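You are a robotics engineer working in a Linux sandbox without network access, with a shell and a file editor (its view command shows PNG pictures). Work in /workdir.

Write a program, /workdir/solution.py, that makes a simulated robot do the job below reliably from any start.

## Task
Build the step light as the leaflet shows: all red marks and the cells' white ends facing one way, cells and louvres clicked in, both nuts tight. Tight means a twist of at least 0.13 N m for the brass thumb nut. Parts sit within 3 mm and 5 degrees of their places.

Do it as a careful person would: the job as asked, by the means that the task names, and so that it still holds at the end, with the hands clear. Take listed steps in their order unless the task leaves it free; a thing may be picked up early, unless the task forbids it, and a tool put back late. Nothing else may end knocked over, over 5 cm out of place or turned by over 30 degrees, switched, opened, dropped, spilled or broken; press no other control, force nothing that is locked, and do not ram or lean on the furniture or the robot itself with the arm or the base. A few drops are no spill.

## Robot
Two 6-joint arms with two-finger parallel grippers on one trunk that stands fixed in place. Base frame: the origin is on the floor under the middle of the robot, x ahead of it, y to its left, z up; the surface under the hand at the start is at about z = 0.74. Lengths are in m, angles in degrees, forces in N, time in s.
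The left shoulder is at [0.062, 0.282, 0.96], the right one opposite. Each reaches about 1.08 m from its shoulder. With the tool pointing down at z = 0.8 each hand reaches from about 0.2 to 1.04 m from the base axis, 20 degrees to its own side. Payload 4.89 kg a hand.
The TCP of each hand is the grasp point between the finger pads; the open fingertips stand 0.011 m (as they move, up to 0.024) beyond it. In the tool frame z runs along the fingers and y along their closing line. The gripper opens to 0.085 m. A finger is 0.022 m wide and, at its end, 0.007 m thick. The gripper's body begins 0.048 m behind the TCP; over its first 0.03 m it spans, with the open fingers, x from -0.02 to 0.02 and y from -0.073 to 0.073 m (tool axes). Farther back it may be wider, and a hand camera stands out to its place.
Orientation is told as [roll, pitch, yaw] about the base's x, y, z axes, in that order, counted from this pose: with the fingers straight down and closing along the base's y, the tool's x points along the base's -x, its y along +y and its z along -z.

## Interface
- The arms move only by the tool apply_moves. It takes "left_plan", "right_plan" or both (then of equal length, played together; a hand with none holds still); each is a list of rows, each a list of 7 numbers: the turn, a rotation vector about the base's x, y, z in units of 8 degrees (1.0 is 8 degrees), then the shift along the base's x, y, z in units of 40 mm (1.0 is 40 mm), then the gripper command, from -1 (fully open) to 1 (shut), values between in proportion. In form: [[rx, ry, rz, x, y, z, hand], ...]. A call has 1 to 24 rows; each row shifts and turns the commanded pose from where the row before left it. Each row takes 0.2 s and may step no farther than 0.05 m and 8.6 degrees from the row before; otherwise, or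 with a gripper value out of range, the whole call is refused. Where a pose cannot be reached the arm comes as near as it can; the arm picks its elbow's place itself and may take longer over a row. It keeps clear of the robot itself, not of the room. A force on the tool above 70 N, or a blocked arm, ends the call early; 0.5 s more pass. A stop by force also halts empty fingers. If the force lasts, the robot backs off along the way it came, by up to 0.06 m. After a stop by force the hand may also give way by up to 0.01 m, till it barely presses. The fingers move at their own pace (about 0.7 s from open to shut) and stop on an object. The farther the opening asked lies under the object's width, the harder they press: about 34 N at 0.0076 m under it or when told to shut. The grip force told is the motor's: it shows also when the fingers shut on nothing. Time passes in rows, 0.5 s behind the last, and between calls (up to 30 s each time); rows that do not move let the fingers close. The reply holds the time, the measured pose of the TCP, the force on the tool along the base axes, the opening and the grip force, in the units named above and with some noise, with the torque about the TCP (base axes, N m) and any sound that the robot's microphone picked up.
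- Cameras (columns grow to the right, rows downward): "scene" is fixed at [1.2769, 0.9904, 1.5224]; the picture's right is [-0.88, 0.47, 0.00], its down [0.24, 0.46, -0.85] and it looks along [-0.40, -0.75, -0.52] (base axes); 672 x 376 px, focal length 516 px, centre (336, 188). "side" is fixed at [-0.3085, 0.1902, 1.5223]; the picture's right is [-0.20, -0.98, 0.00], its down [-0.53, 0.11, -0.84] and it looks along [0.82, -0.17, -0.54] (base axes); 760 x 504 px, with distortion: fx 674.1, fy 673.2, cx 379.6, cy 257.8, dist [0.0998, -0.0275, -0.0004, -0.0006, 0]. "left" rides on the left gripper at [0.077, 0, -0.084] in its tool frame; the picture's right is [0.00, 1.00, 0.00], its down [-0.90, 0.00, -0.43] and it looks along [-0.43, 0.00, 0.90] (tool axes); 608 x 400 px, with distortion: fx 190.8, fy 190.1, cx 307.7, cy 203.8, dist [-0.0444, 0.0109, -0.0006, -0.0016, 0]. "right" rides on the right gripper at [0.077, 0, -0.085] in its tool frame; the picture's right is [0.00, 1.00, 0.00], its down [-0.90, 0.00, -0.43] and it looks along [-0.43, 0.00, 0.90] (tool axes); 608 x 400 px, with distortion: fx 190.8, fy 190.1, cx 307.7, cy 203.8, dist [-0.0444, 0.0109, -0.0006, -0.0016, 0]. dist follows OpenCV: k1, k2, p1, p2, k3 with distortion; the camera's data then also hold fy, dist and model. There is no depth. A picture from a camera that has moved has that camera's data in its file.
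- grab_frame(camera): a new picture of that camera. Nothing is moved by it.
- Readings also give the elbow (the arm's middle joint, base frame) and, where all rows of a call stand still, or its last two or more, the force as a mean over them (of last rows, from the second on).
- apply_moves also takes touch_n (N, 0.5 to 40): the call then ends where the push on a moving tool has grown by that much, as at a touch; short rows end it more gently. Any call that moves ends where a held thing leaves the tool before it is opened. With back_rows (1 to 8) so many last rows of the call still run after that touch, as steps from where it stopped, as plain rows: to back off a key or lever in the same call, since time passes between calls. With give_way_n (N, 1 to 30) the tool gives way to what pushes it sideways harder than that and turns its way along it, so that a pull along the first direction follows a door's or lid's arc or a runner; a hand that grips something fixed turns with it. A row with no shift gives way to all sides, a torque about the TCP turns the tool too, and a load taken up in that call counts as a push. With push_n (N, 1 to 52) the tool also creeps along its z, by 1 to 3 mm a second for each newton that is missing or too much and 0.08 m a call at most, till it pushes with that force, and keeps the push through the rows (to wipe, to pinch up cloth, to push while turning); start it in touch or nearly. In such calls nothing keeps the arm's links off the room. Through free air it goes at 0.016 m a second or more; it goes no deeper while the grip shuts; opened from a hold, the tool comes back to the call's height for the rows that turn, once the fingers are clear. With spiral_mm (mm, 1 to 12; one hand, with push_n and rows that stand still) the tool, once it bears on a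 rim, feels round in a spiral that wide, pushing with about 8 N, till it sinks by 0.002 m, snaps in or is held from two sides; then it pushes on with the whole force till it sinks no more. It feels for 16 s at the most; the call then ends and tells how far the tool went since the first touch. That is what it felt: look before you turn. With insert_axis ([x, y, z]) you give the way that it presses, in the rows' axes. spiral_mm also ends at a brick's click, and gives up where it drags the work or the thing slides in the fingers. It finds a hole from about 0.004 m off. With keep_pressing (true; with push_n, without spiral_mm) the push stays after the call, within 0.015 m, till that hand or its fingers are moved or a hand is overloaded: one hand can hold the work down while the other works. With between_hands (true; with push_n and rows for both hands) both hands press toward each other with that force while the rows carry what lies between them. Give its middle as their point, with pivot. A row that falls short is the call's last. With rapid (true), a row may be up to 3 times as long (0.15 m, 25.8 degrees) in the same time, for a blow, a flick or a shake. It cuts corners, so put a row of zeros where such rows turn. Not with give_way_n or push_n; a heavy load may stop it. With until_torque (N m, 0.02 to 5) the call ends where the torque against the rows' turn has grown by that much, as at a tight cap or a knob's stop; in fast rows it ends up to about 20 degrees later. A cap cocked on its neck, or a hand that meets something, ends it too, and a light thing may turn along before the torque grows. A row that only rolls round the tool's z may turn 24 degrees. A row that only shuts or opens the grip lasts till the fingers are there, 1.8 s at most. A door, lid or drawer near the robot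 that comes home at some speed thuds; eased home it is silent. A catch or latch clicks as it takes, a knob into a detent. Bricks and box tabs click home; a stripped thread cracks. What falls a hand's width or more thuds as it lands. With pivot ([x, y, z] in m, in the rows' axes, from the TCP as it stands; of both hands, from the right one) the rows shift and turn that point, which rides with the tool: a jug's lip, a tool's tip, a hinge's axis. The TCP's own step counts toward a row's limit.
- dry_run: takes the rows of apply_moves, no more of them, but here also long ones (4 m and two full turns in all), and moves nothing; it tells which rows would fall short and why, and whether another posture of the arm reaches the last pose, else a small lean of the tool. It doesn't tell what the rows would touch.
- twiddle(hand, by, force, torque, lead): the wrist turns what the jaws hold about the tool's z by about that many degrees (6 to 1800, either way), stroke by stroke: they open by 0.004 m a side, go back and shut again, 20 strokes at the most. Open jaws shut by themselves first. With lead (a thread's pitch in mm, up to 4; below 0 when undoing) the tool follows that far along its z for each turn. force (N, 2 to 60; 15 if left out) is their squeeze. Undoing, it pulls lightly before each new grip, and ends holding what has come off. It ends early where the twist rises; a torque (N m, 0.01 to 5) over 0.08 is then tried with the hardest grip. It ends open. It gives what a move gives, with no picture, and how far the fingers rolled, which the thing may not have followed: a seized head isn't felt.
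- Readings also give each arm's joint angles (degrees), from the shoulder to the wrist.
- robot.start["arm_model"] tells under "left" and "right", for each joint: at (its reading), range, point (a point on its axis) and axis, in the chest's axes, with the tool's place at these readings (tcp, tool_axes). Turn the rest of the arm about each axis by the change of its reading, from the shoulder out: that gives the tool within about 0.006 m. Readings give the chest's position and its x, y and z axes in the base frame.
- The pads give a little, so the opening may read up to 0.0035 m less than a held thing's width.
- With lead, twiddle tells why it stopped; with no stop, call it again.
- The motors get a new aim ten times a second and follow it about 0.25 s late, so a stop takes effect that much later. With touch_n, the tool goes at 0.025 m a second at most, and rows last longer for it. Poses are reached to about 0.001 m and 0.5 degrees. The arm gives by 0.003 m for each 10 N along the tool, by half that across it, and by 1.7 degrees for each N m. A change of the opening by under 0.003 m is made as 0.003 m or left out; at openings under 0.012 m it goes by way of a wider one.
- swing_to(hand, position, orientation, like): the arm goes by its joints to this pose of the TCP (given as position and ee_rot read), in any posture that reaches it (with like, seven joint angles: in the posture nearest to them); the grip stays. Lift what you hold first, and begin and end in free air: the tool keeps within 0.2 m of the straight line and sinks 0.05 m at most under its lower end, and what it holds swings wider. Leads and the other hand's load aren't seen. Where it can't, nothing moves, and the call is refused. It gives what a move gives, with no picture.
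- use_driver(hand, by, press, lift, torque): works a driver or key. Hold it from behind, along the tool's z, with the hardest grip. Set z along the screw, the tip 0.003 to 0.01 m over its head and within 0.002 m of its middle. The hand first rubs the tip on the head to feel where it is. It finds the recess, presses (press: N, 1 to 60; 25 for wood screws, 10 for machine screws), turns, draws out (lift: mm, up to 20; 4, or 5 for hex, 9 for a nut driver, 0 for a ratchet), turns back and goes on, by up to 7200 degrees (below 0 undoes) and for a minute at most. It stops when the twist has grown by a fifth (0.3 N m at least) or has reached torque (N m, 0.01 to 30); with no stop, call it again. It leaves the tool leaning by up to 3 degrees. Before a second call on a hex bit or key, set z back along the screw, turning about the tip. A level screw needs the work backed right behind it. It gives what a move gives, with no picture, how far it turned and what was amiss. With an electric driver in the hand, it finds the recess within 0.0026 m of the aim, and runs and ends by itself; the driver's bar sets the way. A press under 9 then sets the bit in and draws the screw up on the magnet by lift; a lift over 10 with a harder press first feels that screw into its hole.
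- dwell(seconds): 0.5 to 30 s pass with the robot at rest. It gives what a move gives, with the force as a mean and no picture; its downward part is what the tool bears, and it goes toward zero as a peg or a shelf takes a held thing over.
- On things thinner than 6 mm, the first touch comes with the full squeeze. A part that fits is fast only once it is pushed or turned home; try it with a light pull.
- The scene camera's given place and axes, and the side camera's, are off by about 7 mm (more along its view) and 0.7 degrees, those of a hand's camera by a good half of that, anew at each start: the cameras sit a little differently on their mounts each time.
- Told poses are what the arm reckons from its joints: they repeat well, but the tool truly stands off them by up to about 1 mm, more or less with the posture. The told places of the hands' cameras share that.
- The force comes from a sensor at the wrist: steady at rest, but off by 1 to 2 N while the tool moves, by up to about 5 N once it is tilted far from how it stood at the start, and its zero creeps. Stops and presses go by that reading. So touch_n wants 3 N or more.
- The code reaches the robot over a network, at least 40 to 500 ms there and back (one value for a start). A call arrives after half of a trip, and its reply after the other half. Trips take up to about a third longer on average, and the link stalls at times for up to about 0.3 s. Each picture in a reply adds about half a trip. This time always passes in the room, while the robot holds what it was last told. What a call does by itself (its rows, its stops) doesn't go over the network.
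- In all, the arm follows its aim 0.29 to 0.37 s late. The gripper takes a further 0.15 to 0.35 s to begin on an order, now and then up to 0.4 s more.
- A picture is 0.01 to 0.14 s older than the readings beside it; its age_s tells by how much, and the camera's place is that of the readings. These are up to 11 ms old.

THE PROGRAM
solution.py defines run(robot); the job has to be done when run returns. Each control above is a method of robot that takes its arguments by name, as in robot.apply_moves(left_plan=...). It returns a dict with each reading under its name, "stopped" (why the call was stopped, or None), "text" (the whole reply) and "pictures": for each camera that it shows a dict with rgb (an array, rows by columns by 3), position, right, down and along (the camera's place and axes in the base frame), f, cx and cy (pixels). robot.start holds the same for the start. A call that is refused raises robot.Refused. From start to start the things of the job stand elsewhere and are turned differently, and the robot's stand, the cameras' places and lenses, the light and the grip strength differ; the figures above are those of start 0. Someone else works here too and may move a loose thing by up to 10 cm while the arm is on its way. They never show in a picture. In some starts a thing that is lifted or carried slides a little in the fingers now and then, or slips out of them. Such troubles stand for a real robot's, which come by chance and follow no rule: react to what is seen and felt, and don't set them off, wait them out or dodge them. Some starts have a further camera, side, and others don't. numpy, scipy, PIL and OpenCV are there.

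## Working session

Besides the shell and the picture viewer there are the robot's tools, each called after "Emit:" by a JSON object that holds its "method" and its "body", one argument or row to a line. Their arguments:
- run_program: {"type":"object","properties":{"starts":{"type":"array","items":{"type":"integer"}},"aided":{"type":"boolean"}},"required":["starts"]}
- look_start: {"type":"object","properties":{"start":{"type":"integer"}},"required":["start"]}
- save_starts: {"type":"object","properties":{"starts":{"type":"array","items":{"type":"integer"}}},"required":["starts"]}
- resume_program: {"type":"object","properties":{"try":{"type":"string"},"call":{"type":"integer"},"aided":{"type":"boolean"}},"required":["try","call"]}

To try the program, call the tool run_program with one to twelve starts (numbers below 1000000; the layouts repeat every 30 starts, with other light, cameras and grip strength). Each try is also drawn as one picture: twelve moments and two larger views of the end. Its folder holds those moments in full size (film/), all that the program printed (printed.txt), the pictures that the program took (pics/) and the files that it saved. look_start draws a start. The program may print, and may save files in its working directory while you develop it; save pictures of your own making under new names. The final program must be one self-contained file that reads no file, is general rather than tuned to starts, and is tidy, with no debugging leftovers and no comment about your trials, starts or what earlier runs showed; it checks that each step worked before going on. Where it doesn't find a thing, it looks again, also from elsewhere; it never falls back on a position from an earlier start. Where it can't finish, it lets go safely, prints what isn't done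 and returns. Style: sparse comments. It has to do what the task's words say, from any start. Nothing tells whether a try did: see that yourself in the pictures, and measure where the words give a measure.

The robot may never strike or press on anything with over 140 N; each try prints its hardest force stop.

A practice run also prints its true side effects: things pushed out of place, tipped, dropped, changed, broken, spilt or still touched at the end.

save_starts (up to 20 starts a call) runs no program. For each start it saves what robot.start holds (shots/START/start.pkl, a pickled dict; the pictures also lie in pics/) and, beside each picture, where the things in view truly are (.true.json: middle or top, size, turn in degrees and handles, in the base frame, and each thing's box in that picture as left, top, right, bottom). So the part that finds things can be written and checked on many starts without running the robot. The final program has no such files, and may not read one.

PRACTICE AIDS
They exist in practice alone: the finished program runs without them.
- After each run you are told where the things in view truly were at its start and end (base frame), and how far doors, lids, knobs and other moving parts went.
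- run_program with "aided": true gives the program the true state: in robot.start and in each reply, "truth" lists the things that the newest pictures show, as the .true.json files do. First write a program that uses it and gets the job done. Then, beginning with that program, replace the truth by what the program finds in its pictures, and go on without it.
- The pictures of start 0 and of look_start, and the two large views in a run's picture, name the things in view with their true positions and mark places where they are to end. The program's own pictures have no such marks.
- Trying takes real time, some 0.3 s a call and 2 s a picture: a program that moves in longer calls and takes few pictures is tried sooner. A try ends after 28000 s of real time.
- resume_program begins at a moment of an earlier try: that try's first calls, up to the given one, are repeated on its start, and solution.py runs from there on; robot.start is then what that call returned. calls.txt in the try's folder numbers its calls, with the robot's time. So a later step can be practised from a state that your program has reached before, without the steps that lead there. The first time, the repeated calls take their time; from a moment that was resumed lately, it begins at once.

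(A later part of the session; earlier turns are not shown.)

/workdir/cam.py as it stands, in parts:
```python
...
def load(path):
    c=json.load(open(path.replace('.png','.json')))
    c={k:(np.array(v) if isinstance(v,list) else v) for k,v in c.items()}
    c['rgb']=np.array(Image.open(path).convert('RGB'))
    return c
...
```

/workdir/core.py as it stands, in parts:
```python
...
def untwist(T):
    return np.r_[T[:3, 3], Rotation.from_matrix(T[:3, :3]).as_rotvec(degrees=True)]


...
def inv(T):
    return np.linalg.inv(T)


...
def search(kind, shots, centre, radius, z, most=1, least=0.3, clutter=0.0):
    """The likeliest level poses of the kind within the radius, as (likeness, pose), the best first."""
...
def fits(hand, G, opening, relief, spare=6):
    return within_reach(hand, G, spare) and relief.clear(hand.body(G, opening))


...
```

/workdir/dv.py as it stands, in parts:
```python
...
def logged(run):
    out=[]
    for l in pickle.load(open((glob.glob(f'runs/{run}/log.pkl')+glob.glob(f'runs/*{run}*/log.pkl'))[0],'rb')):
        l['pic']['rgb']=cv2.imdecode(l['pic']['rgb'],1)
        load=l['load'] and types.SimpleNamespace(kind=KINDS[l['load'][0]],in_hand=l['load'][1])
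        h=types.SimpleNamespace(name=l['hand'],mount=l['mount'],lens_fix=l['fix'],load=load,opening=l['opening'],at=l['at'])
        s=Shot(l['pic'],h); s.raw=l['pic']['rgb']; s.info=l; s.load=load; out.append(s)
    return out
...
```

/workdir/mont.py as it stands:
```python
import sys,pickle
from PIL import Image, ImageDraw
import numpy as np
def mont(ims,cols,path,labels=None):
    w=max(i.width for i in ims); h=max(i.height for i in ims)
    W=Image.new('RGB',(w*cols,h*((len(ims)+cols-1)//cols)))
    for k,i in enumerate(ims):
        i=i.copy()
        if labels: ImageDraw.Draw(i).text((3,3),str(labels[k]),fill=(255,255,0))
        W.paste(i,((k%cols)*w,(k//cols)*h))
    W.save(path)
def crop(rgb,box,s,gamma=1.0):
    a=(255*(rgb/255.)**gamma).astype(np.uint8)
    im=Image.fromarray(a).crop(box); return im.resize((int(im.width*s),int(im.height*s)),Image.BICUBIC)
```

View /workdir/tmp/a.png

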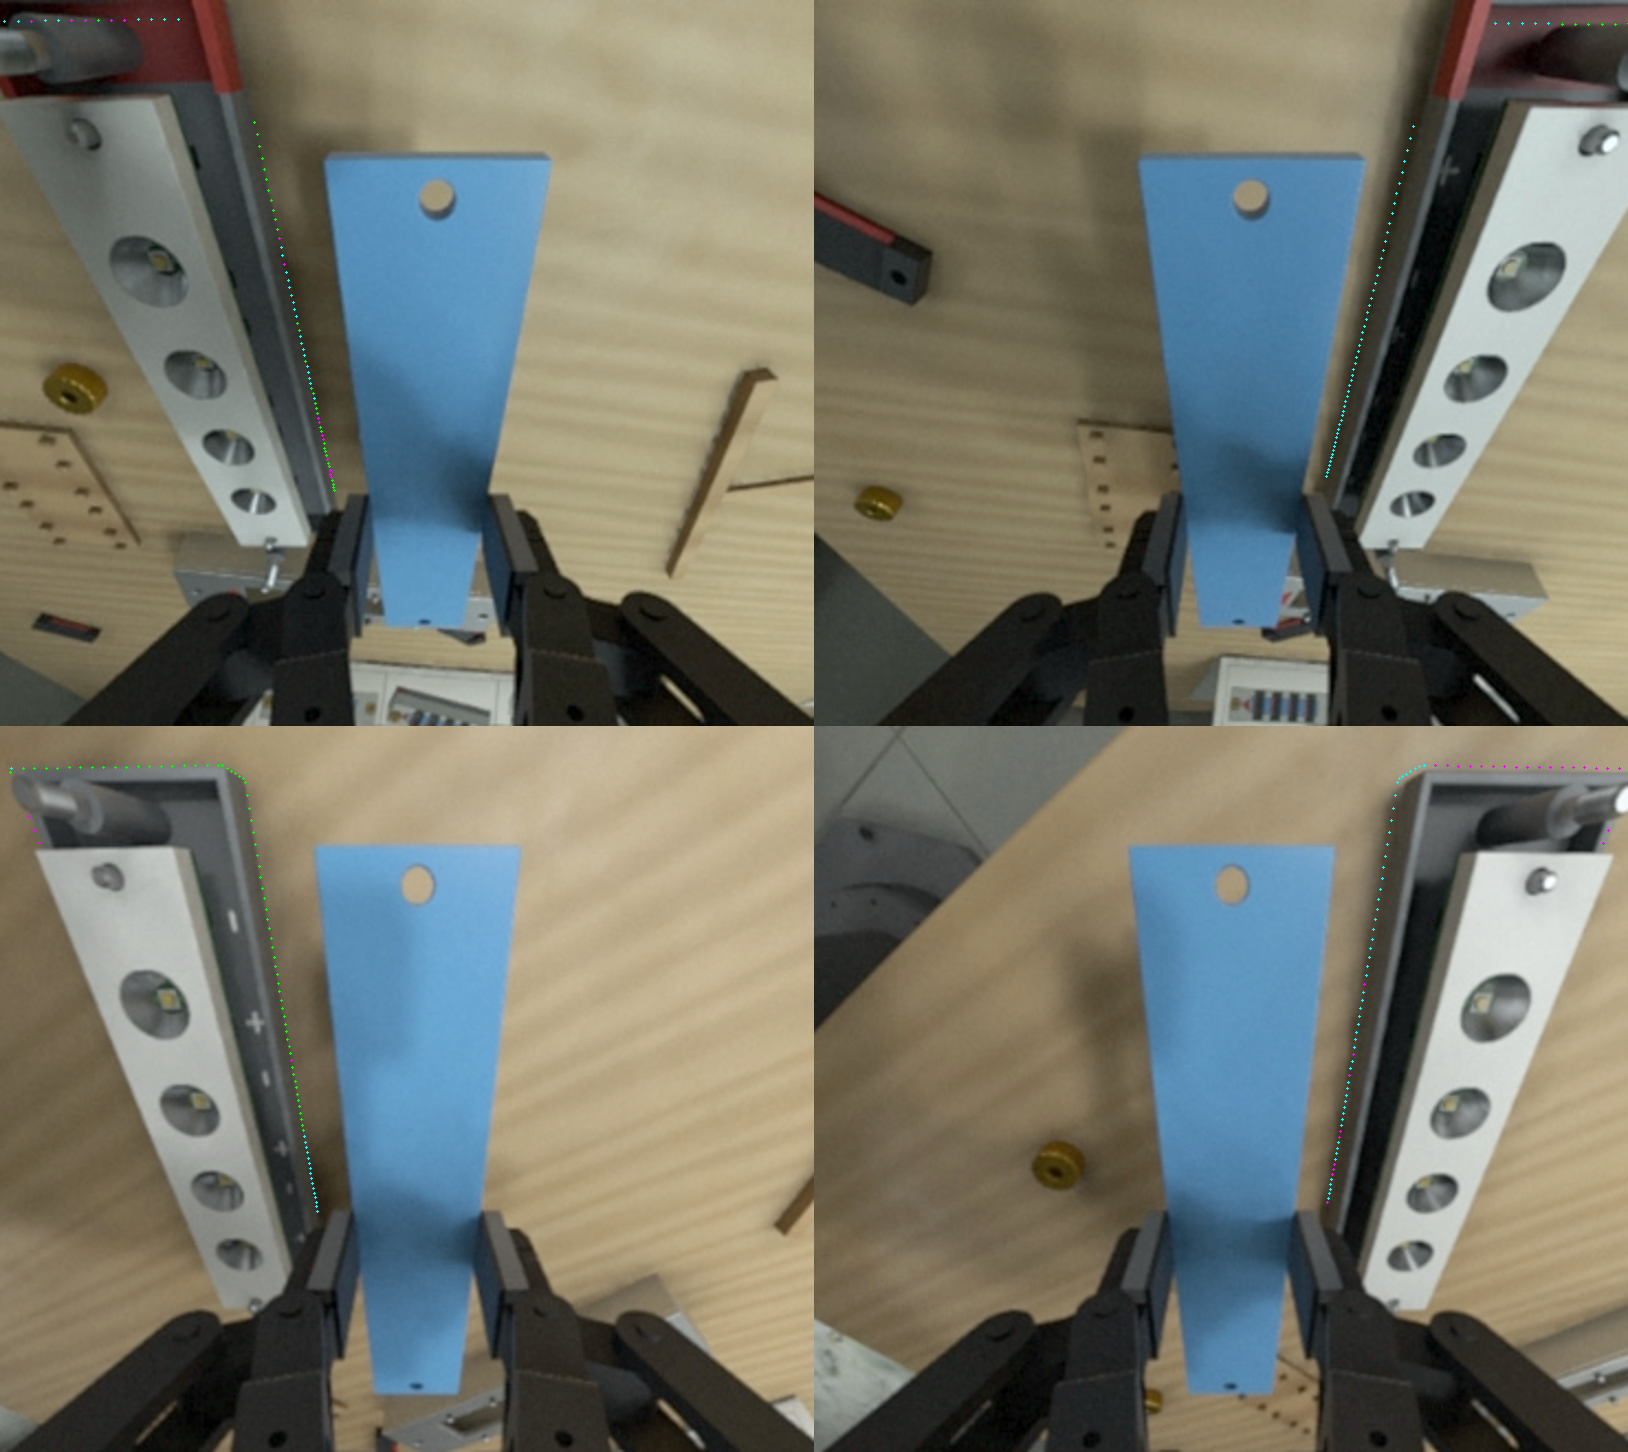

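```bash
cd /workdir; python3 - <<'E'
import pickle
L=pickle.load(open('runs/017_start62/log.pkl','rb'))
print(str(L[35]['truth'])[:900])
E
awk '/FILL board/{c++} /FILL refl/{exit} c==1' runs/017_start62/trace.txt | grep "fit.*board \[[0-9]*\] .*8[01][0-9]\.\|housing\|LOWER\|lower\|trimmed\|PICK" | cut -c1-165; echo; awk '/FILL refl/{c++} c==1' runs/017_start67/trace.txt | tail -n +14| cut -c1-200 | grep -v frame | head -32
```

```text
[{'name': 'step light housing', 'centre': [0.705, 0.203, 0.769], 'size': [0.224, 0.058, 0.058], 'yaw': -147.0, 'tilt': 0, 'foot_top_z': [0.74, 0.798]}, {'name': 'green lamp board', 'centre': [0.753, 0.135, 0.818], 'size': [0.186, 0.036, 0.003], 'yaw': -147.0, 'tilt': 0, 'foot_top_z': [0.815, 0.82]}, {'name': 'white reflector', 'centre': [1.026, 0.242, 0.755], 'size': [0.186, 0.036, 0.01], 'yaw': -160.0, 'tilt': 0, 'foot_top_z': [0.75, 0.76]}, {'name': 'blue lens', 'centre': [1.05, 0.175, 0.753], 'size': [0.186, 0.036, 0.006], 'yaw': -160.0, 'tilt': 0, 'foot_top_z': [0.75, 0.756]}, {'name': 'step light cover', 'centre': [0.854, -0.007, 0.757], 'size': [0.224, 0.058, 0.035], 'yaw': 25.0, 'tilt': 0, 'foot_top_z': [0.74, 0.775]}, {'name': 'green cell', 'centre': [0.753, 0.233, 0.755], 'size': [0.05, 0.014, 0.014], 'yaw': -147.0, 'tilt': 10, 'foot_top_z': [0.747, 0.763]}, {'name': 'green cell
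[110] PICK board[1002.54  309.61  750.     19.16    0.      0.  ] left cost 16.4 hold [  2.91  -0.    21.4  180.     0.    15.  ]
[121]   fit 33 board [35] [ 752.85  135.24  817.2  -147.31   -0.14    0.38] d [ 0.05 -0.07  0.91 -0.02  0.   -0.27] sup 0.99 n 126 err [0.05 0.04 0.03]
[121]   fit 34 board [36] [ 663.81  272.08  816.6  -147.37    0.26   -0.26] d [ 0.03 -0.04  0.88  0.01 -0.   -0.26] sup 0.99 n 126 err [0.05 0.04 0.03]
[121]   fit 35 housing [35, 36] [ 709.59  205.45  740.   -147.36   -0.      0.  ] d [-4.66 -1.    0.   -0.   -0.   -0.26] sup 0.57 n 259 err [0.12 0.05 0.05]
[121] LOWER left [707.38 203.96 785.02  32.9    8.1  -12.51] board@0
[123]  trimmed [ 0.04  0.15 -0.11  0.18 -0.1  -0.09]
[125]  lower -> False [ 5.31  0.39 18.43 -0.18 -0.    0.09]
[130]   fit 36 board [37] [ 667.55  275.71  816.86 -147.38    0.09    0.35] d [ 0.03 -0.02  0.09 -0.03  0.02 -0.01] sup 0.99 n 126 err [0.05 0.04 0.03]
[130]   fit 37 board [38] [ 755.74  137.91  816.71 -147.26    0.04   -0.42] d [ 0.01 -0.03  0.01 -0.02  0.02 -0.  ] sup 1.00 n 126 err [0.05 0.04 0.03]
[130]   fit 38 housing [37, 38] [ 712.97  207.77  740.   -147.39   -0.      0.  ] d [-4.1  -0.14  0.   -0.    0.   -0.03] sup 0.66 n 258 err [0.4  0.05 0.05]
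[134]   fit 39 board [39] [ 747.62  103.56  816.68 -147.28   -0.06    0.07] d [-0.03  0.03 -0.11 -0.04 -0.01 -0.01] sup 1.00 n 126 err [0.05 0.04 0.03]
[134]   fit 40 board [40] [ 631.77  282.55  816.95 -147.25   -0.07    0.07] d [ 0.01  0.02  0.06 -0.02 -0.   -0.  ] sup 1.00 n 126 err [0.05 0.04 0.03]
[134]   fit 41 housing [37, 38, 39, 40] [ 711.35  206.43  740.01 -147.44   -0.      0.  ] d [ 2.08  0.25  0.   -0.    0.   -0.06] sup 0.69 n 481 err [0.16 0.04 0.04]
[134] LOWER left [709.15 204.96 784.96  32.83   8.04 -12.53] board@0
[135]  trimmed [ 0.05 -0.2  -0.01 -0.08 -0.08 -0.16]
[137]  lower -> False [ 4.51 -0.06 16.43 -0.02 -0.32  0.16]
[142]   fit 42 board [41] [ 756.54  138.7   816.56 -147.81    5.32   -8.42] d [-0.1   0.    0.41  0.05 10.11 -0.  ] sup 1.00 n 123 err [0.05 0.04 0.03]
[142]   fit 43 board [42] [ 670.29  276.16  815.94 -147.49    5.17   -7.77] d [-0.31  0.09 -0.69 -0.01  9.61 -0.05] sup 0.90 n 123 err [0.06 0.05 0.03]
[142]   fit 44 housing [41, 42] [ 711.36  206.42  740.01 -147.41    0.      0.  ] d [ 0.    0.02  0.   -0.    0.    0.03] sup 0.74 n 233 err [3.   0.04 0.05]
[146]   fit 47 housing [41, 42, 43, 44] [ 711.12  206.18  740.01 -147.43    0.      0.  ] d [ 0.33  0.09  0.01 -0.    0.    0.01] sup 0.71 n 487 err [0.16 0.04 0.04]
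[146] LOWER left [711.5  207.21 784.93  32.84   2.59  -3.89] board@0
[149]  trimmed [-0.21  0.03  0.22 -0.03 -0.17  0.04]
[151]  lower -> False [ 2.37  0.3  25.26 -0.07 -0.43 -0.04]
[156]   fit 48 board [45] [ 665.39  273.72  815.23 -147.61    3.71   -5.42] d [-0.27  0.05 -0.87 -0.02  6.93 -0.15] sup 1.00 n 102 err [0.09 0.05 0.04]
[156]   fit 49 board [46] [ 754.39  137.12  814.52 -147.54    3.55   -5.87] d [-0.23  0.05 -0.67 -0.    7.04 -0.15] sup 1.00 n 102 err [0.09 0.05 0.04]
[156]   fit 50 housing [45, 46] [ 711.97  206.89  740.02 -147.37    0.      0.  ] d [-1.11 -0.14  0.   -0.   -0.    0.06] sup 0.66 n 217 err [0.47 0.05 0.06]
[160]   fit 53 housing [45, 46, 47, 48] [ 708.97  204.85  740.02 -147.36    0.      0.  ] d [ 3.63  0.11  0.   -0.   -0.    0.01] sup 0.69 n 441 err [0.12 0.04 0.05]
[160] LOWER left [711.78 206.02 785.57  33.06  -1.26   2.13] board@0
[161]  trimmed [-0.11  0.22 -0.01  0.   -0.13  0.06]
[163]  lower -> False [-0.53 -0.16 18.12 -0.    0.13 -0.06]
[168]   fit 54 board [49] [ 750.78  134.18  814.54 -147.49   -0.3     0.37] d [-0.11 -0.03  0.09  0.02 -0.37 -0.04] sup 1.00 n 102 err [0.09 0.05 0.04]
[168]   fit 55 board [50] [ 661.9   271.89  814.41 -147.5     0.04    0.27] d [-0.1  -0.01 -0.03  0.04 -0.34 -0.04] sup 1.00 n 102 err [0.09 0.05 0.04]
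[168]   fit 56 housing [49, 50] [ 704.43  201.57  740.02 -147.36    0.      0.  ] d [ 5.59  0.31  0.   -0.    0.   -0.  ] sup 0.76 n 202 err [0.11 0.05 0.06]
[168] LOWER left [707.12 203.3  785.62  33.1   -1.05   1.86] board@0
[172]  trimmed [-0.41  0.04 -0.41  0.04  0.23  0.1 ]
[175]  lower -> True [ 0.08 -0.04 -0.52 -0.04 -0.03 -0.1 ]

[139]     apply l 8  t=253.7 [674.8 232.9 837.7] [0.3, -20.2, 45.7] F [0.11, 0.64, -0.27] M [-0.1, 0.07, -0.02] w 36.0 38.4 
[140]   fit 39 reflector [40] [ 794.42  122.96  811.88 -134.33    0.24   -0.  ] d [-0.42 -0.1  -0.43  0.01 -0.01 -0.11] sup 0.95 n 127 err [0.09 0.05 0.03]
[140]   fit 40 reflector [41] [ 677.77  236.28  811.58 -134.34    0.27   -0.01] d [-0.4  -0.14 -0.43  0.02  0.02 -0.12] sup 0.93 n 127 err [0.09 0.05 0.04]
[140]   fit 41 housing [40, 41] [ 732.66  176.57  740.   -134.31    0.     -0.  ] d [ 0.18 -0.42  0.   -0.   -0.   -0.08] sup 0.74 n 260 err [0.56 0.04 0.04]
[140]  doubt 0.57
[141]     apply l 5  t=255.7 [635.9 229.  838. ] [-0.1, -19.9, 45.9] F [0.19, 0.66, -0.12] M [-0.14, 0.09, -0.03] w 36.0 38.1 
[143]     apply l 9  t=258.4 [787.6  81.3 837.7] [-0.1, -20.1, 45.5] F [0.29, 0.41, -0.11] M [-0.15, -0.01, -0.04] w 36.0 36.7 
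[144]   fit 42 reflector [42] [ 638.89  232.18  811.84 -134.32   -0.25    0.04] d [-0.04  0.01 -0.02 -0.01 -0.02  0.  ] sup 0.93 n 127 err [0.09 0.05 0.03]
[144]   fit 43 reflector [43] [ 790.54   84.39  807.86 -134.86    0.25   -0.47] d [ 0.19  0.02 -3.72  0.03  0.4  -0.19] sup 0.95 n 128 err [0.09 0.05 0.04]
[144]   fit 44 housing [40, 41, 42, 43] [ 735.56  179.38  740.   -134.3     0.     -0.  ] d [-4.03  0.12  0.   -0.   -0.    0.01] sup 0.69 n 535 err [0.14 0.04 0.04]
[144]  doubt 0.16
[144] LOWER left [732.89 176.39 797.18  46.01  14.2  -13.64] reflector@0
[145]     apply l 8  t=261.0 [732.9 176.4 842.2] [0.1, -19.8, 46.3] F [-0.02, 0.54, -0.33] M [-0.12, 0.03, -0.04] w 36.0 36.4 
[145]  trimmed [-0.01  0.    0.   -0.15  0.11 -0.28]
[146]     apply l 7 {'touch_n': 8} t=263.1 [732.8 176.4 817.2] [0.1, -19.8, 46.3] F [0.3, 0.7, -0.1] M [-0.13, 0.08, -0.01] w 36.0 36.4 
[147]     apply l 15 {'touch_n': 8} t=265.4 [732.7 176.4 812.2] [0.1, -19.8, 46.3] F [-0.2, 0.7, 1.3] M [-0.23, 0.09, -0.05] w 36.0 36.5 stopped in row 8 (left hand): 
[147]  lower -> False [ 4.94  0.15 14.18  0.15 -0.11  0.28]
[148]     apply l 2  t=266.5 [732.7 176.5 812.2] [0.1, -19.8, 46.3] F [-0.17, 0.73, 0.89] M [-0.25, 0.05, -0.05] w 36.0 36.2 
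[149]     apply l 9  t=269.0 [678.  236.2 841.8] [0.2, -19.5, 46.1] F [-0.06, 0.52, -0.49] M [-0.08, 0.04, -0.03] w 36.0 36.7 
[151]     apply l 8  t=271.5 [793.5 122.2 841.3] [-0.1, -19.8, 45.7] F [0.06, 0.57, -0.32] M [-0.16, -0.04, -0.06] w 36.0 36.1 
[152]   fit 45 reflector [44] [ 680.58  239.2   811.73 -134.22   -0.11    0.23] d [-0.02 -0.01 -0.18  0.02 -0.12 -0.03] sup 0.93 n 128 err [0.1  0.05 0.04]
[152]   fit 46 reflector [45] [ 796.38  125.2   811.19 -134.75   -0.12   -0.2 ] d [-0.07 -0.01 -0.24  0.01 -0.12 -0.03] sup 0.96 n 128 err [0.09 0.05 0.04]
[152]   fit 47 housing [44, 45] [ 733.    176.73  740.   -134.32    0.     -0.  ] d [ 3.69  0.02 -0.   -0.    0.   -0.03] sup 0.79 n 266 err [0.45 0.04 0.04]
[152]  doubt 0.46
[153]     apply l 5  t=273.5 [788.6  81.6 842.6] [-0.1, -19.7, 46.1] F [0.05, 0.62, -0.22] M [-0.14, 0.05, -0.04] w 36.0 36.6 
[155]     apply l 9  t=276.2 [635.7 228.4 843.2] [0.2, -19.9, 45.9] F [-0.11, 0.5, -0.23] M [-0.08, 0.02, -0.02] w 36.0 36.5 
[156]   fit 48 reflector [46] [ 791.48   84.64  812.42 -134.28   -0.15   -0.2 ] d [-0.05  0.02 -0.07  0.04  0.03  0.  ] sup 0.95 n 128 err [0.09 0.05 0.04]
[156]   fit 49 reflector [47] [ 638.44  231.55  813.13 -134.39    0.14   -0.01] d [ 0.04 -0.    0.03  0.01 -0.05  0.  ] sup 0.95 n 128 err [0.09 0.05 0.04]
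[156]   fit 50 housing [44, 45, 46, 47] [ 734.07  177.72  740.   -134.35    0.     -0.  ] d [-1.45  0.07  0.   -0.    0.   -0.02] sup 0.74 n 525 err [0.1  0.03 0.04]
[156]  doubt 0.12
[156] LOWER left [731.33 174.63 797.38  45.98  14.33 -13.75] reflector@0
[157]     apply l 7  t=278.4 [731.5 175.3 841.7] [0.2, -19.9, 45.9] F [0.23, 0.5, -0.21] M [-0.15, -0.03, -0.06] w 26.4 0.1 stopped in row 7 (left hand): the held thing left the tool; the commanded po
```

```bash
cd /workdir; cat > slips.py <<'E'
import sys,glob,re
for r in sys.argv[1:]:
  for d in sorted(glob.glob(f'runs/{r}_start*'),key=lambda s:int(s.split('start')[1])):
    L=open(d+'/trace.txt').read().split('\n'); t0=None; tot=0; n=0; out=[]; kind=''; calls=0
    for l in L:
        m=re.search(r'\] PICK (\w+)',l)
        if m: kind=m.group(1)
        m=re.search(r'apply .*t=([\d.]+) \[(.*?)\].* w ([\d.]+) ([\d.]+)',l)
        if not m: continue
        t,f=float(m.group(1)),float(m.group(4)); calls+=1
        if t0 is None and f>10 and float(m.group(3))>5: t0=t; n+=1; calls=0
        elif t0 is not None and f<5:
            tot+=t-t0
            if 'left the tool' in l: out.append('%s@%.0fs/c%d/r%s'%(kind[:3],t-t0,calls,re.search(r'row (\d+)',l).group(1)))
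            t0=None
    print(d[5:],n,'carries %.0fs'%tot,*out)
E
python3 slips.py 016 017
```

```text
016_start30 3 carries 46s cel@2s/c1/r5
016_start36 19 carries 467s cel@4s/c1/r19 ref@2s/c1/r6 len@2s/c1/r7
016_start40 11 carries 247s
016_start51 14 carries 855s
016_start54 13 carries 845s
016_start58 17 carries 660s
017_start60 14 carries 364s
017_start61 14 carries 521s
017_start62 14 carries 548s
017_start63 14 carries 359s
017_start64 5 carries 89s boa@2s/c1/r8 boa@8s/c3/r6
017_start65 13 carries 362s len@3s/c1/r9 len@22s/c7/r14
017_start66 17 carries 661s lou@4s/c1/r14
017_start67 5 carries 120s ref@30s/c13/r7
017_start68 12 carries 277s len@7s/c2/r8 len@14s/c5/r6
017_start69 15 carries 573s
017_start70 5 carries 113s boa@3s/c1/r11 boa@24s/c8/r16
017_start71 14 carries 400s
```

```bash
cd /workdir; awk '/FILL board/{c++} c==2' runs/017_start64/trace.txt | cut -c1-190 | grep -v frame | tail -16;  grep -n "slipped\|askew\|found" runs/017_start6[47]/trace.txt runs/017_start70/trace.txt | cut -c1-200 | awk 'NR<5 || /start67/ || /start70/' | head -20; tail -12 runs/017_start64/trace.txt | cut -c1-220 | grep apply | head -5
```

```text
[128]     apply l 6  t=241.8 [845.7 307.4 836.1] [0.0, 0.0, 27.8] F [-0.04, -0.58, -0.24] M [0.13, -0.01, -0.03] w 52.1 0.1 
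[129]   fit 43 board [37, 38] [ 863.57  272.27  751.36 -151.99    0.58    0.19] d [-0.52 -0.11  1.7  -2.45 -0.55  1.54] sup 0.90 n 252 err [0.09 0.05 0.05]
[129]   fit 44 board [37, 38] [ 863.59  272.28  751.36 -151.99    0.     -0.  ] d [-0.02  0.01  0.   -0.    0.   -0.  ] sup 0.89 n 252 err [0.08 0.05 0.05]
[129]   fit 45 board [37, 38] [ 863.58  272.27  751.36 -151.98    0.57    0.21] d [ 0.55 -0.34  1.36 -0.6   0.08  0.15] sup 0.89 n 252 err [0.09 0.05 0.05]
[129]   fit 46 board [37, 38] [ 863.59  272.28  751.36 -151.99    0.     -0.  ] d [-0.01  0.    0.   -0.    0.   -0.01] sup 0.89 n 252 err [0.08 0.05 0.05]
[130]     apply l 5  t=244.0 [863.7 272.  832.7] [0.0, 0.0, 27.8] F [0.39, -0.71, -0.27] M [0.1, 0.08, -0.02] w 52.1 0.0 
[131]     apply l 11 {'touch_n': 6} t=247.0 [863.4 272.1 783.7] [0.1, 0.0, 28.3] F [0.0, -0.7, 0.1] M [0.13, 0.03, 0.02] w 52.1 0.1 
[132]   fit 47 board [39] [ 863.34  272.52  751.36 -152.11    0.      0.  ] d [ 0.11 -0.34 -0.    0.   -0.   -0.12] sup 0.90 n 126 err [0.08 0.05 0.05]
[132]   fit 48 board [37, 38, 39] [ 863.48  272.4   751.36 -152.02    0.     -0.  ] d [-0.07  0.17 -0.   -0.    0.    0.09] sup 0.87 n 378 err [0.06 0.03 0.04]
[133]     apply l 6 {'touch_n': 6} t=249.4 [863.9 272.1 774.2] [-0.2, -0.1, 27.8] F [0.2, -1.3, 1.0] M [0.18, 0.05, -0.01] w 52.1 0.2 stopped in row 6 (left hand): 
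[134]     apply l 1  t=250.3 [863.8 272.8 775.2] [-0.1, -0.1, 27.8] F [-0.1, -1.0, -0.2] M [0.16, -0.01, -0.01] w 52.1 0.0 
[135]     apply l 2  t=251.9 [863.9 273.  776.5] [-0.2, -0.1, 27.8] F [-0.2, -0.89, 1.72] M [0.11, -0.01, -0.01] w 26.9 0.0 
[136]     apply l 2  t=253.4 [864.  273.  775.5] [-0.2, -0.1, 27.8] F [-0.06, -0.73, 0.47] M [0.14, 0.02, 0.01] w 51.5 0.1 
[136] TROUBLE in pick the fingers did not get the board
[136] TROUBLE in fill the fingers did not get the board
[137]     apply l 6  t=255.4 [863.7 272.8 832.6] [-0.2, -0.1, 27.8] F [0.02, -0.6, 0.3] M [0.08, 0.07, -0.03] w 52.1 0.0 
runs/017_start64/trace.txt:189:[120] TROUBLE in fill the board has slipped out of the fingers
runs/017_start64/trace.txt:197:[125]  askew [35, 36] 0.97 [862.66 271.09 747.66  27.94   0.02  -1.28] 0.70 [709.08 142.92 751.81 149.17  21.42 -19.77] 0.66 [714.04 151.11 761.5  143.63  20.72 -17.02]
runs/017_start64/trace.txt:208:[125]  found board[864.22 272.23 750.    27.86   0.    -0.  ]
runs/017_start64/trace.txt:236:[141]  askew [40, 41] 0.95 [862.96 270.75 747.81  27.52   0.52  -0.94] 0.94 [863.83 270.96 751.69  28.12  -0.8    0.82] 0.65 [718.67 159.18 772.32 137.72  22.52 -15.1 ]
runs/017_start67/trace.txt:259:[157] TROUBLE in lower the reflector has slipped out of the fingers
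runs/017_start67/trace.txt:260:[157] TROUBLE in fill the reflector has slipped out of the fingers
runs/017_start67/trace.txt:268:[162]  askew [48, 49] 0.87 [738.3  174.34 777.56  49.52  16.65  15.28] 0.82 [740.08 172.64 770.59  51.27  18.    10.65] 0.37 [693.97 113.76 753.92  50.43  16.19  10.71]
runs/017_start67/trace.txt:277:[162]  found reflector[738.43 170.44 776.12  50.42  32.78  34.11]
runs/017_start67/trace.txt:309:[174]  askew [54, 55] 0.87 [738.62 174.49 776.58  49.55  16.41  14.87] 0.82 [741.   173.51 770.13  51.16  16.99  10.39] 0.42 [828.51 257.07 788.81  44.61  18.65  -0.91]
runs/017_start67/trace.txt:318:[174]  found reflector[744.82 177.24 769.8   47.98  25.25  27.6 ]
runs/017_start67/trace.txt:357:[188]  askew [61, 62] 0.87 [738.83 174.5  776.75  49.43  16.63  15.51] 0.82 [739.56 173.05 772.28  50.61  16.94  11.84] 0.71 [746.59 174.45 758.76  53.54  19.8    7.4 ]
runs/017_start67/trace.txt:366:[188]  found reflector[738.41 170.15 775.5   50.63  33.1   34.35]
runs/017_start70/trace.txt:184:[115] TROUBLE in fill the board has slipped out of the fingers
runs/017_start70/trace.txt:192:[120]  askew [35, 36] 0.99 [842.81 149.64 738.72  51.02   0.81   1.38] 0.98 [843.48 152.04 742.43  51.59   1.46   2.57] 0.97 [843.26 153.1  744.58  51.24   2.92   5.43]
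runs/017_start70/trace.txt:207:[120]  found board[844.31 152.73 740.    51.41   0.     0.  ]
runs/017_start70/trace.txt:241:[140] TROUBLE in lower the board has slipped out of the fingers
runs/017_start70/trace.txt:242:[140] TROUBLE in fill the board has slipped out of the fingers
runs/017_start70/trace.txt:251:[146]  askew [42, 43] 0.97 [755.51 251.25 763.83  32.33   1.73  -3.58] 0.43 [683.92 218.9  788.41  22.94  -1.65   4.37] 0.41 [662.16 198.78 770.61  28.74  -4.48   5.58]
runs/017_start70/trace.txt:257:[146]  found board[758.16 253.49 765.6   32.12  -0.81  -1.04]
[249]     apply l 8  t=425.2 [667.7  76.5 835.1] [0.0, 0.4, -37.0] F [0.0, -0.31, -0.53] M [0.04, 0.04, 0.01] w 36.1 31.2 
[251]     apply l 6  t=426.9 [717.  139.3 836.2] [-0.1, -0.3, -36.9] F [0.5, 0.02, -0.1] M [0.03, 0.03, -0.02] w 25.2 0.0 stopped in row 6 (left hand): the held thing left the tool; the commanded pose is now the measured
[252]     apply l 2  t=428.0 [717.2 139.6 836.3] [0.0, -0.4, -36.9] F [0.19, -0.3, -0.24] M [0.02, 0.03, -0.03] w 28.0 0.0 
[253]     apply l 19  t=432.6 [ 339.6  470.2 1100.3] [-0.1, -0.1, 0.1] F [0.04, -0.4, -0.48] M [0.15, 0.09, -0.01] w 28.0 0.1 
```

```bash
cd /workdir; cat > slides.py <<'E'
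import sys,glob,re,pickle
from dv import *
for r in sys.argv[1:]:
  for d in sorted(glob.glob(f'runs/{r}_start*'),key=lambda s:int(s.split('start')[1])):
    F=pickle.load(open(d+'/fits.pkl','rb')); out=[]; last=None
    for i,f in enumerate(F):
        if f['spread'][1] in (0.5,0.4):
            v=untwist(inv(f['guess'])@f['pose'])
            if np.linalg.norm(v[:3])>1.3 and abs(v[4])<2.5 or f['support']<0.45:
                out.append('%d:%s(%.1f,%.1f,%.1f|%.1f s%.1f)'%(i,f['kind'][:3],*v[:3],v[4],f['support']))
    print(d[5:],*out[:9])
E
python3 slides.py 016 017; grep -h -B1 "left the tool" runs/01[67]*/trace.txt | grep -o "w [0-9.]* [0-9.]* " | tr '\n' '|'
```

```text
016_start30
016_start36
016_start40
016_start51
016_start54 54:cov(0.1,-0.1,0.3|-0.1 s0.4) 57:cov(-0.0,-0.0,0.4|0.2 s0.4) 59:cov(-0.0,0.0,0.3|0.0 s0.4) 62:cov(-0.0,0.1,0.3|0.1 s0.4) 69:cov(-0.1,-0.1,0.6|-0.0 s0.4) 71:cov(-0.0,-0.0,-0.2|0.1 s0.4) 74:cov(-0.1,0.0,0.2|0.2 s0.4) 77:cov(0.0,0.0,0.0|0.1 s0.4) 84:cov(0.2,-0.1,0.2|-0.3 s0.4)
016_start58
017_start60 39:ref(-0.4,0.4,1.6|-0.8 s0.9) 40:ref(-0.4,0.4,1.3|0.2 s0.9) 54:len(2.0,0.2,-0.1|0.1 s1.0) 55:len(2.0,0.1,-0.2|0.0 s1.0) 63:len(2.0,0.1,-0.2|0.0 s1.0) 72:len(1.8,0.2,-0.4|0.1 s1.0) 73:len(1.8,0.1,-0.3|0.0 s1.0) 90:len(2.2,0.2,0.0|0.1 s1.0) 91:len(2.2,0.1,-0.1|0.0 s1.0)
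017_start61 53:cov(-0.1,0.5,-1.9|-0.2 s0.9) 54:cov(-0.1,0.5,-1.9|-0.1 s0.9)
017_start62 71:len(2.5,-0.1,-0.2|0.2 s1.0) 72:len(2.6,-0.1,-0.2|0.1 s1.0)
017_start63 102:len(-1.8,0.4,0.0|-0.2 s1.0) 111:len(-1.4,0.4,-0.1|-0.2 s1.0) 114:len(2.0,-0.0,-0.3|0.2 s1.0) 119:len(-1.6,0.4,-0.2|-0.1 s1.0) 120:len(-1.6,0.4,-0.2|-0.1 s1.0)
017_start64 160:boa(0.1,-0.7,-1.6|-0.6 s0.9) 161:boa(0.1,-0.6,-1.9|-0.6 s1.0)
017_start65 43:ref(1.4,0.0,0.2|0.2 s1.0) 50:len(1.5,-0.2,0.1|0.2 s1.0) 51:len(1.5,-0.2,0.2|0.2 s1.0) 81:len(-0.0,0.0,-2.0|0.2 s1.0)
017_start66 64:cov(0.1,-0.1,-4.2|-0.0 s1.0)
017_start67 43:ref(0.2,0.0,-3.7|0.4 s1.0)
017_start68 45:len(0.3,-0.4,-3.4|-2.4 s1.0) 46:len(0.3,-0.3,-3.5|-2.4 s1.0) 63:len(0.2,-0.5,-2.1|-0.4 s1.0) 64:len(0.1,-0.5,-2.1|-0.3 s1.0)
017_start69
017_start70 54:boa(-0.2,0.3,-1.6|-0.8 s0.9)
017_start71
w 14.0 20.6 |w 6.0 0.0 |w 14.0 25.9 |w 5.9 0.0 |w 36.0 31.5 |w 26.8 0.1 |w 36.0 36.1 |w 26.8 0.2 |w 36.1 31.7 |w 24.9 0.1 |w 25.2 0.0 |w 36.0 17.7 |w 27.2 0.0 |w 36.0 17.5 |w 27.2 0.1 |w 53.9 19.8 |w 44.3 0.1 |w 26.4 0.1 |w 25.2 0.1 |w 26.7 0.1 |w 36.0 24.1 |w 27.2 0.1 |w 36.0 27.2 |w 25.2 0.1 |
```

```bash
cd /workdir; cat > tmp/v3.py <<'E'
import sys; sys.path.insert(0,'/workdir')
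from dv import *
ims=[];lab=[];C={}
for a in sys.argv[1:]:
    r,ids=a.split(':'); S=logged(r)
    for i in ids.split(','): ims.append(crop(S[int(i)].raw,(100,0,510,340),1.25,0.8)); lab.append(r+':'+i)
mont(ims,3,'tmp/a.png',lab)
E
grep "askew" runs/017_start68/trace.txt | cut -c1-120; grep "askew" runs/017_start6[56]/trace.txt | cut -c1-140; python3 tmp/v3.py 017_start64:37,39 017_start67:48,49,50,51
```

```text
[242]  askew [70, 71] 0.92 [678.68  36.83 739.54 176.14   0.62  -0.71] 0.55 [589.17  51.14 739.34 166.56  -2.62  -0.43] 
[304]  askew [89, 90] 1.00 [663.47  48.56 739.87   3.56   0.01  -0.01] 0.99 [665.43  51.2  746.86   2.97  -0.14   3.55] 
runs/017_start65/trace.txt:[206]  askew [57, 58] 0.98 [936.99 213.56 749.32  29.42   0.16   0.43] 0.97 [934.02 214.71 756.42  30.48   0.46  
runs/017_start65/trace.txt:[262]  askew [76, 77] 0.94 [853.09 303.78 739.75  45.65  -0.55   1.26] 0.62 [846.61 303.58 756.4   48.45   7.03  
runs/017_start66/trace.txt:[365]  askew [88, 89] 1.00 [ 738.57    4.34  740.82 -102.8    -0.      0.01] 0.72 [740.63 193.9  785.33 -51.05   
```

View /workdir/tmp/a.png

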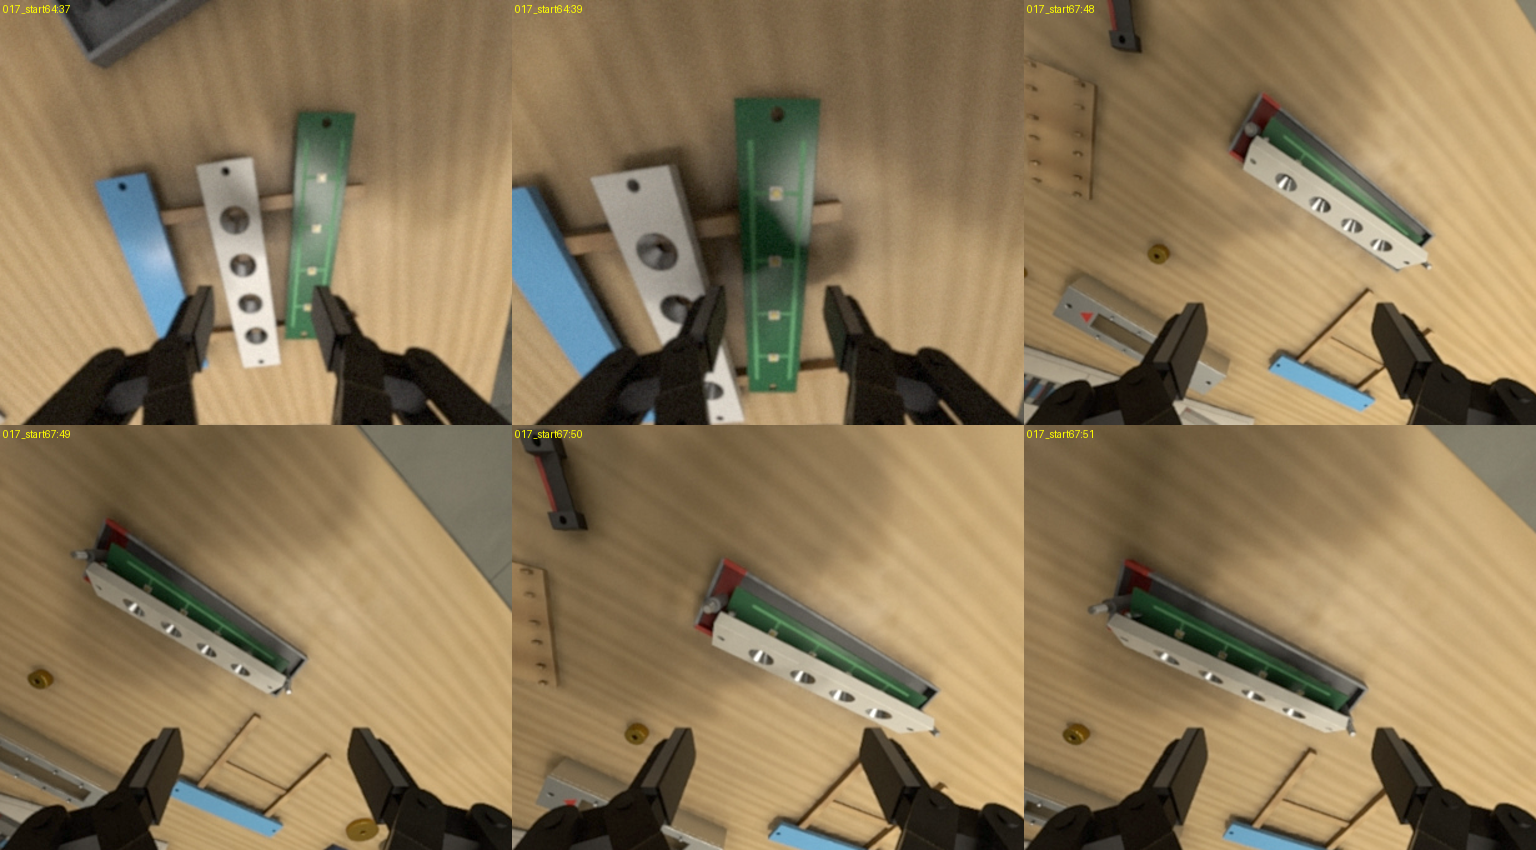

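```bash
cd /workdir && wc -l src/*.py
```

```text
  119 src/10_base.py
  179 src/20_arm.py
  131 src/30_shot.py
  190 src/40_parts.py
  215 src/50_see.py
  123 src/60_table.py
   71 src/70_plan.py
  453 src/80_job.py
 1481 total
```

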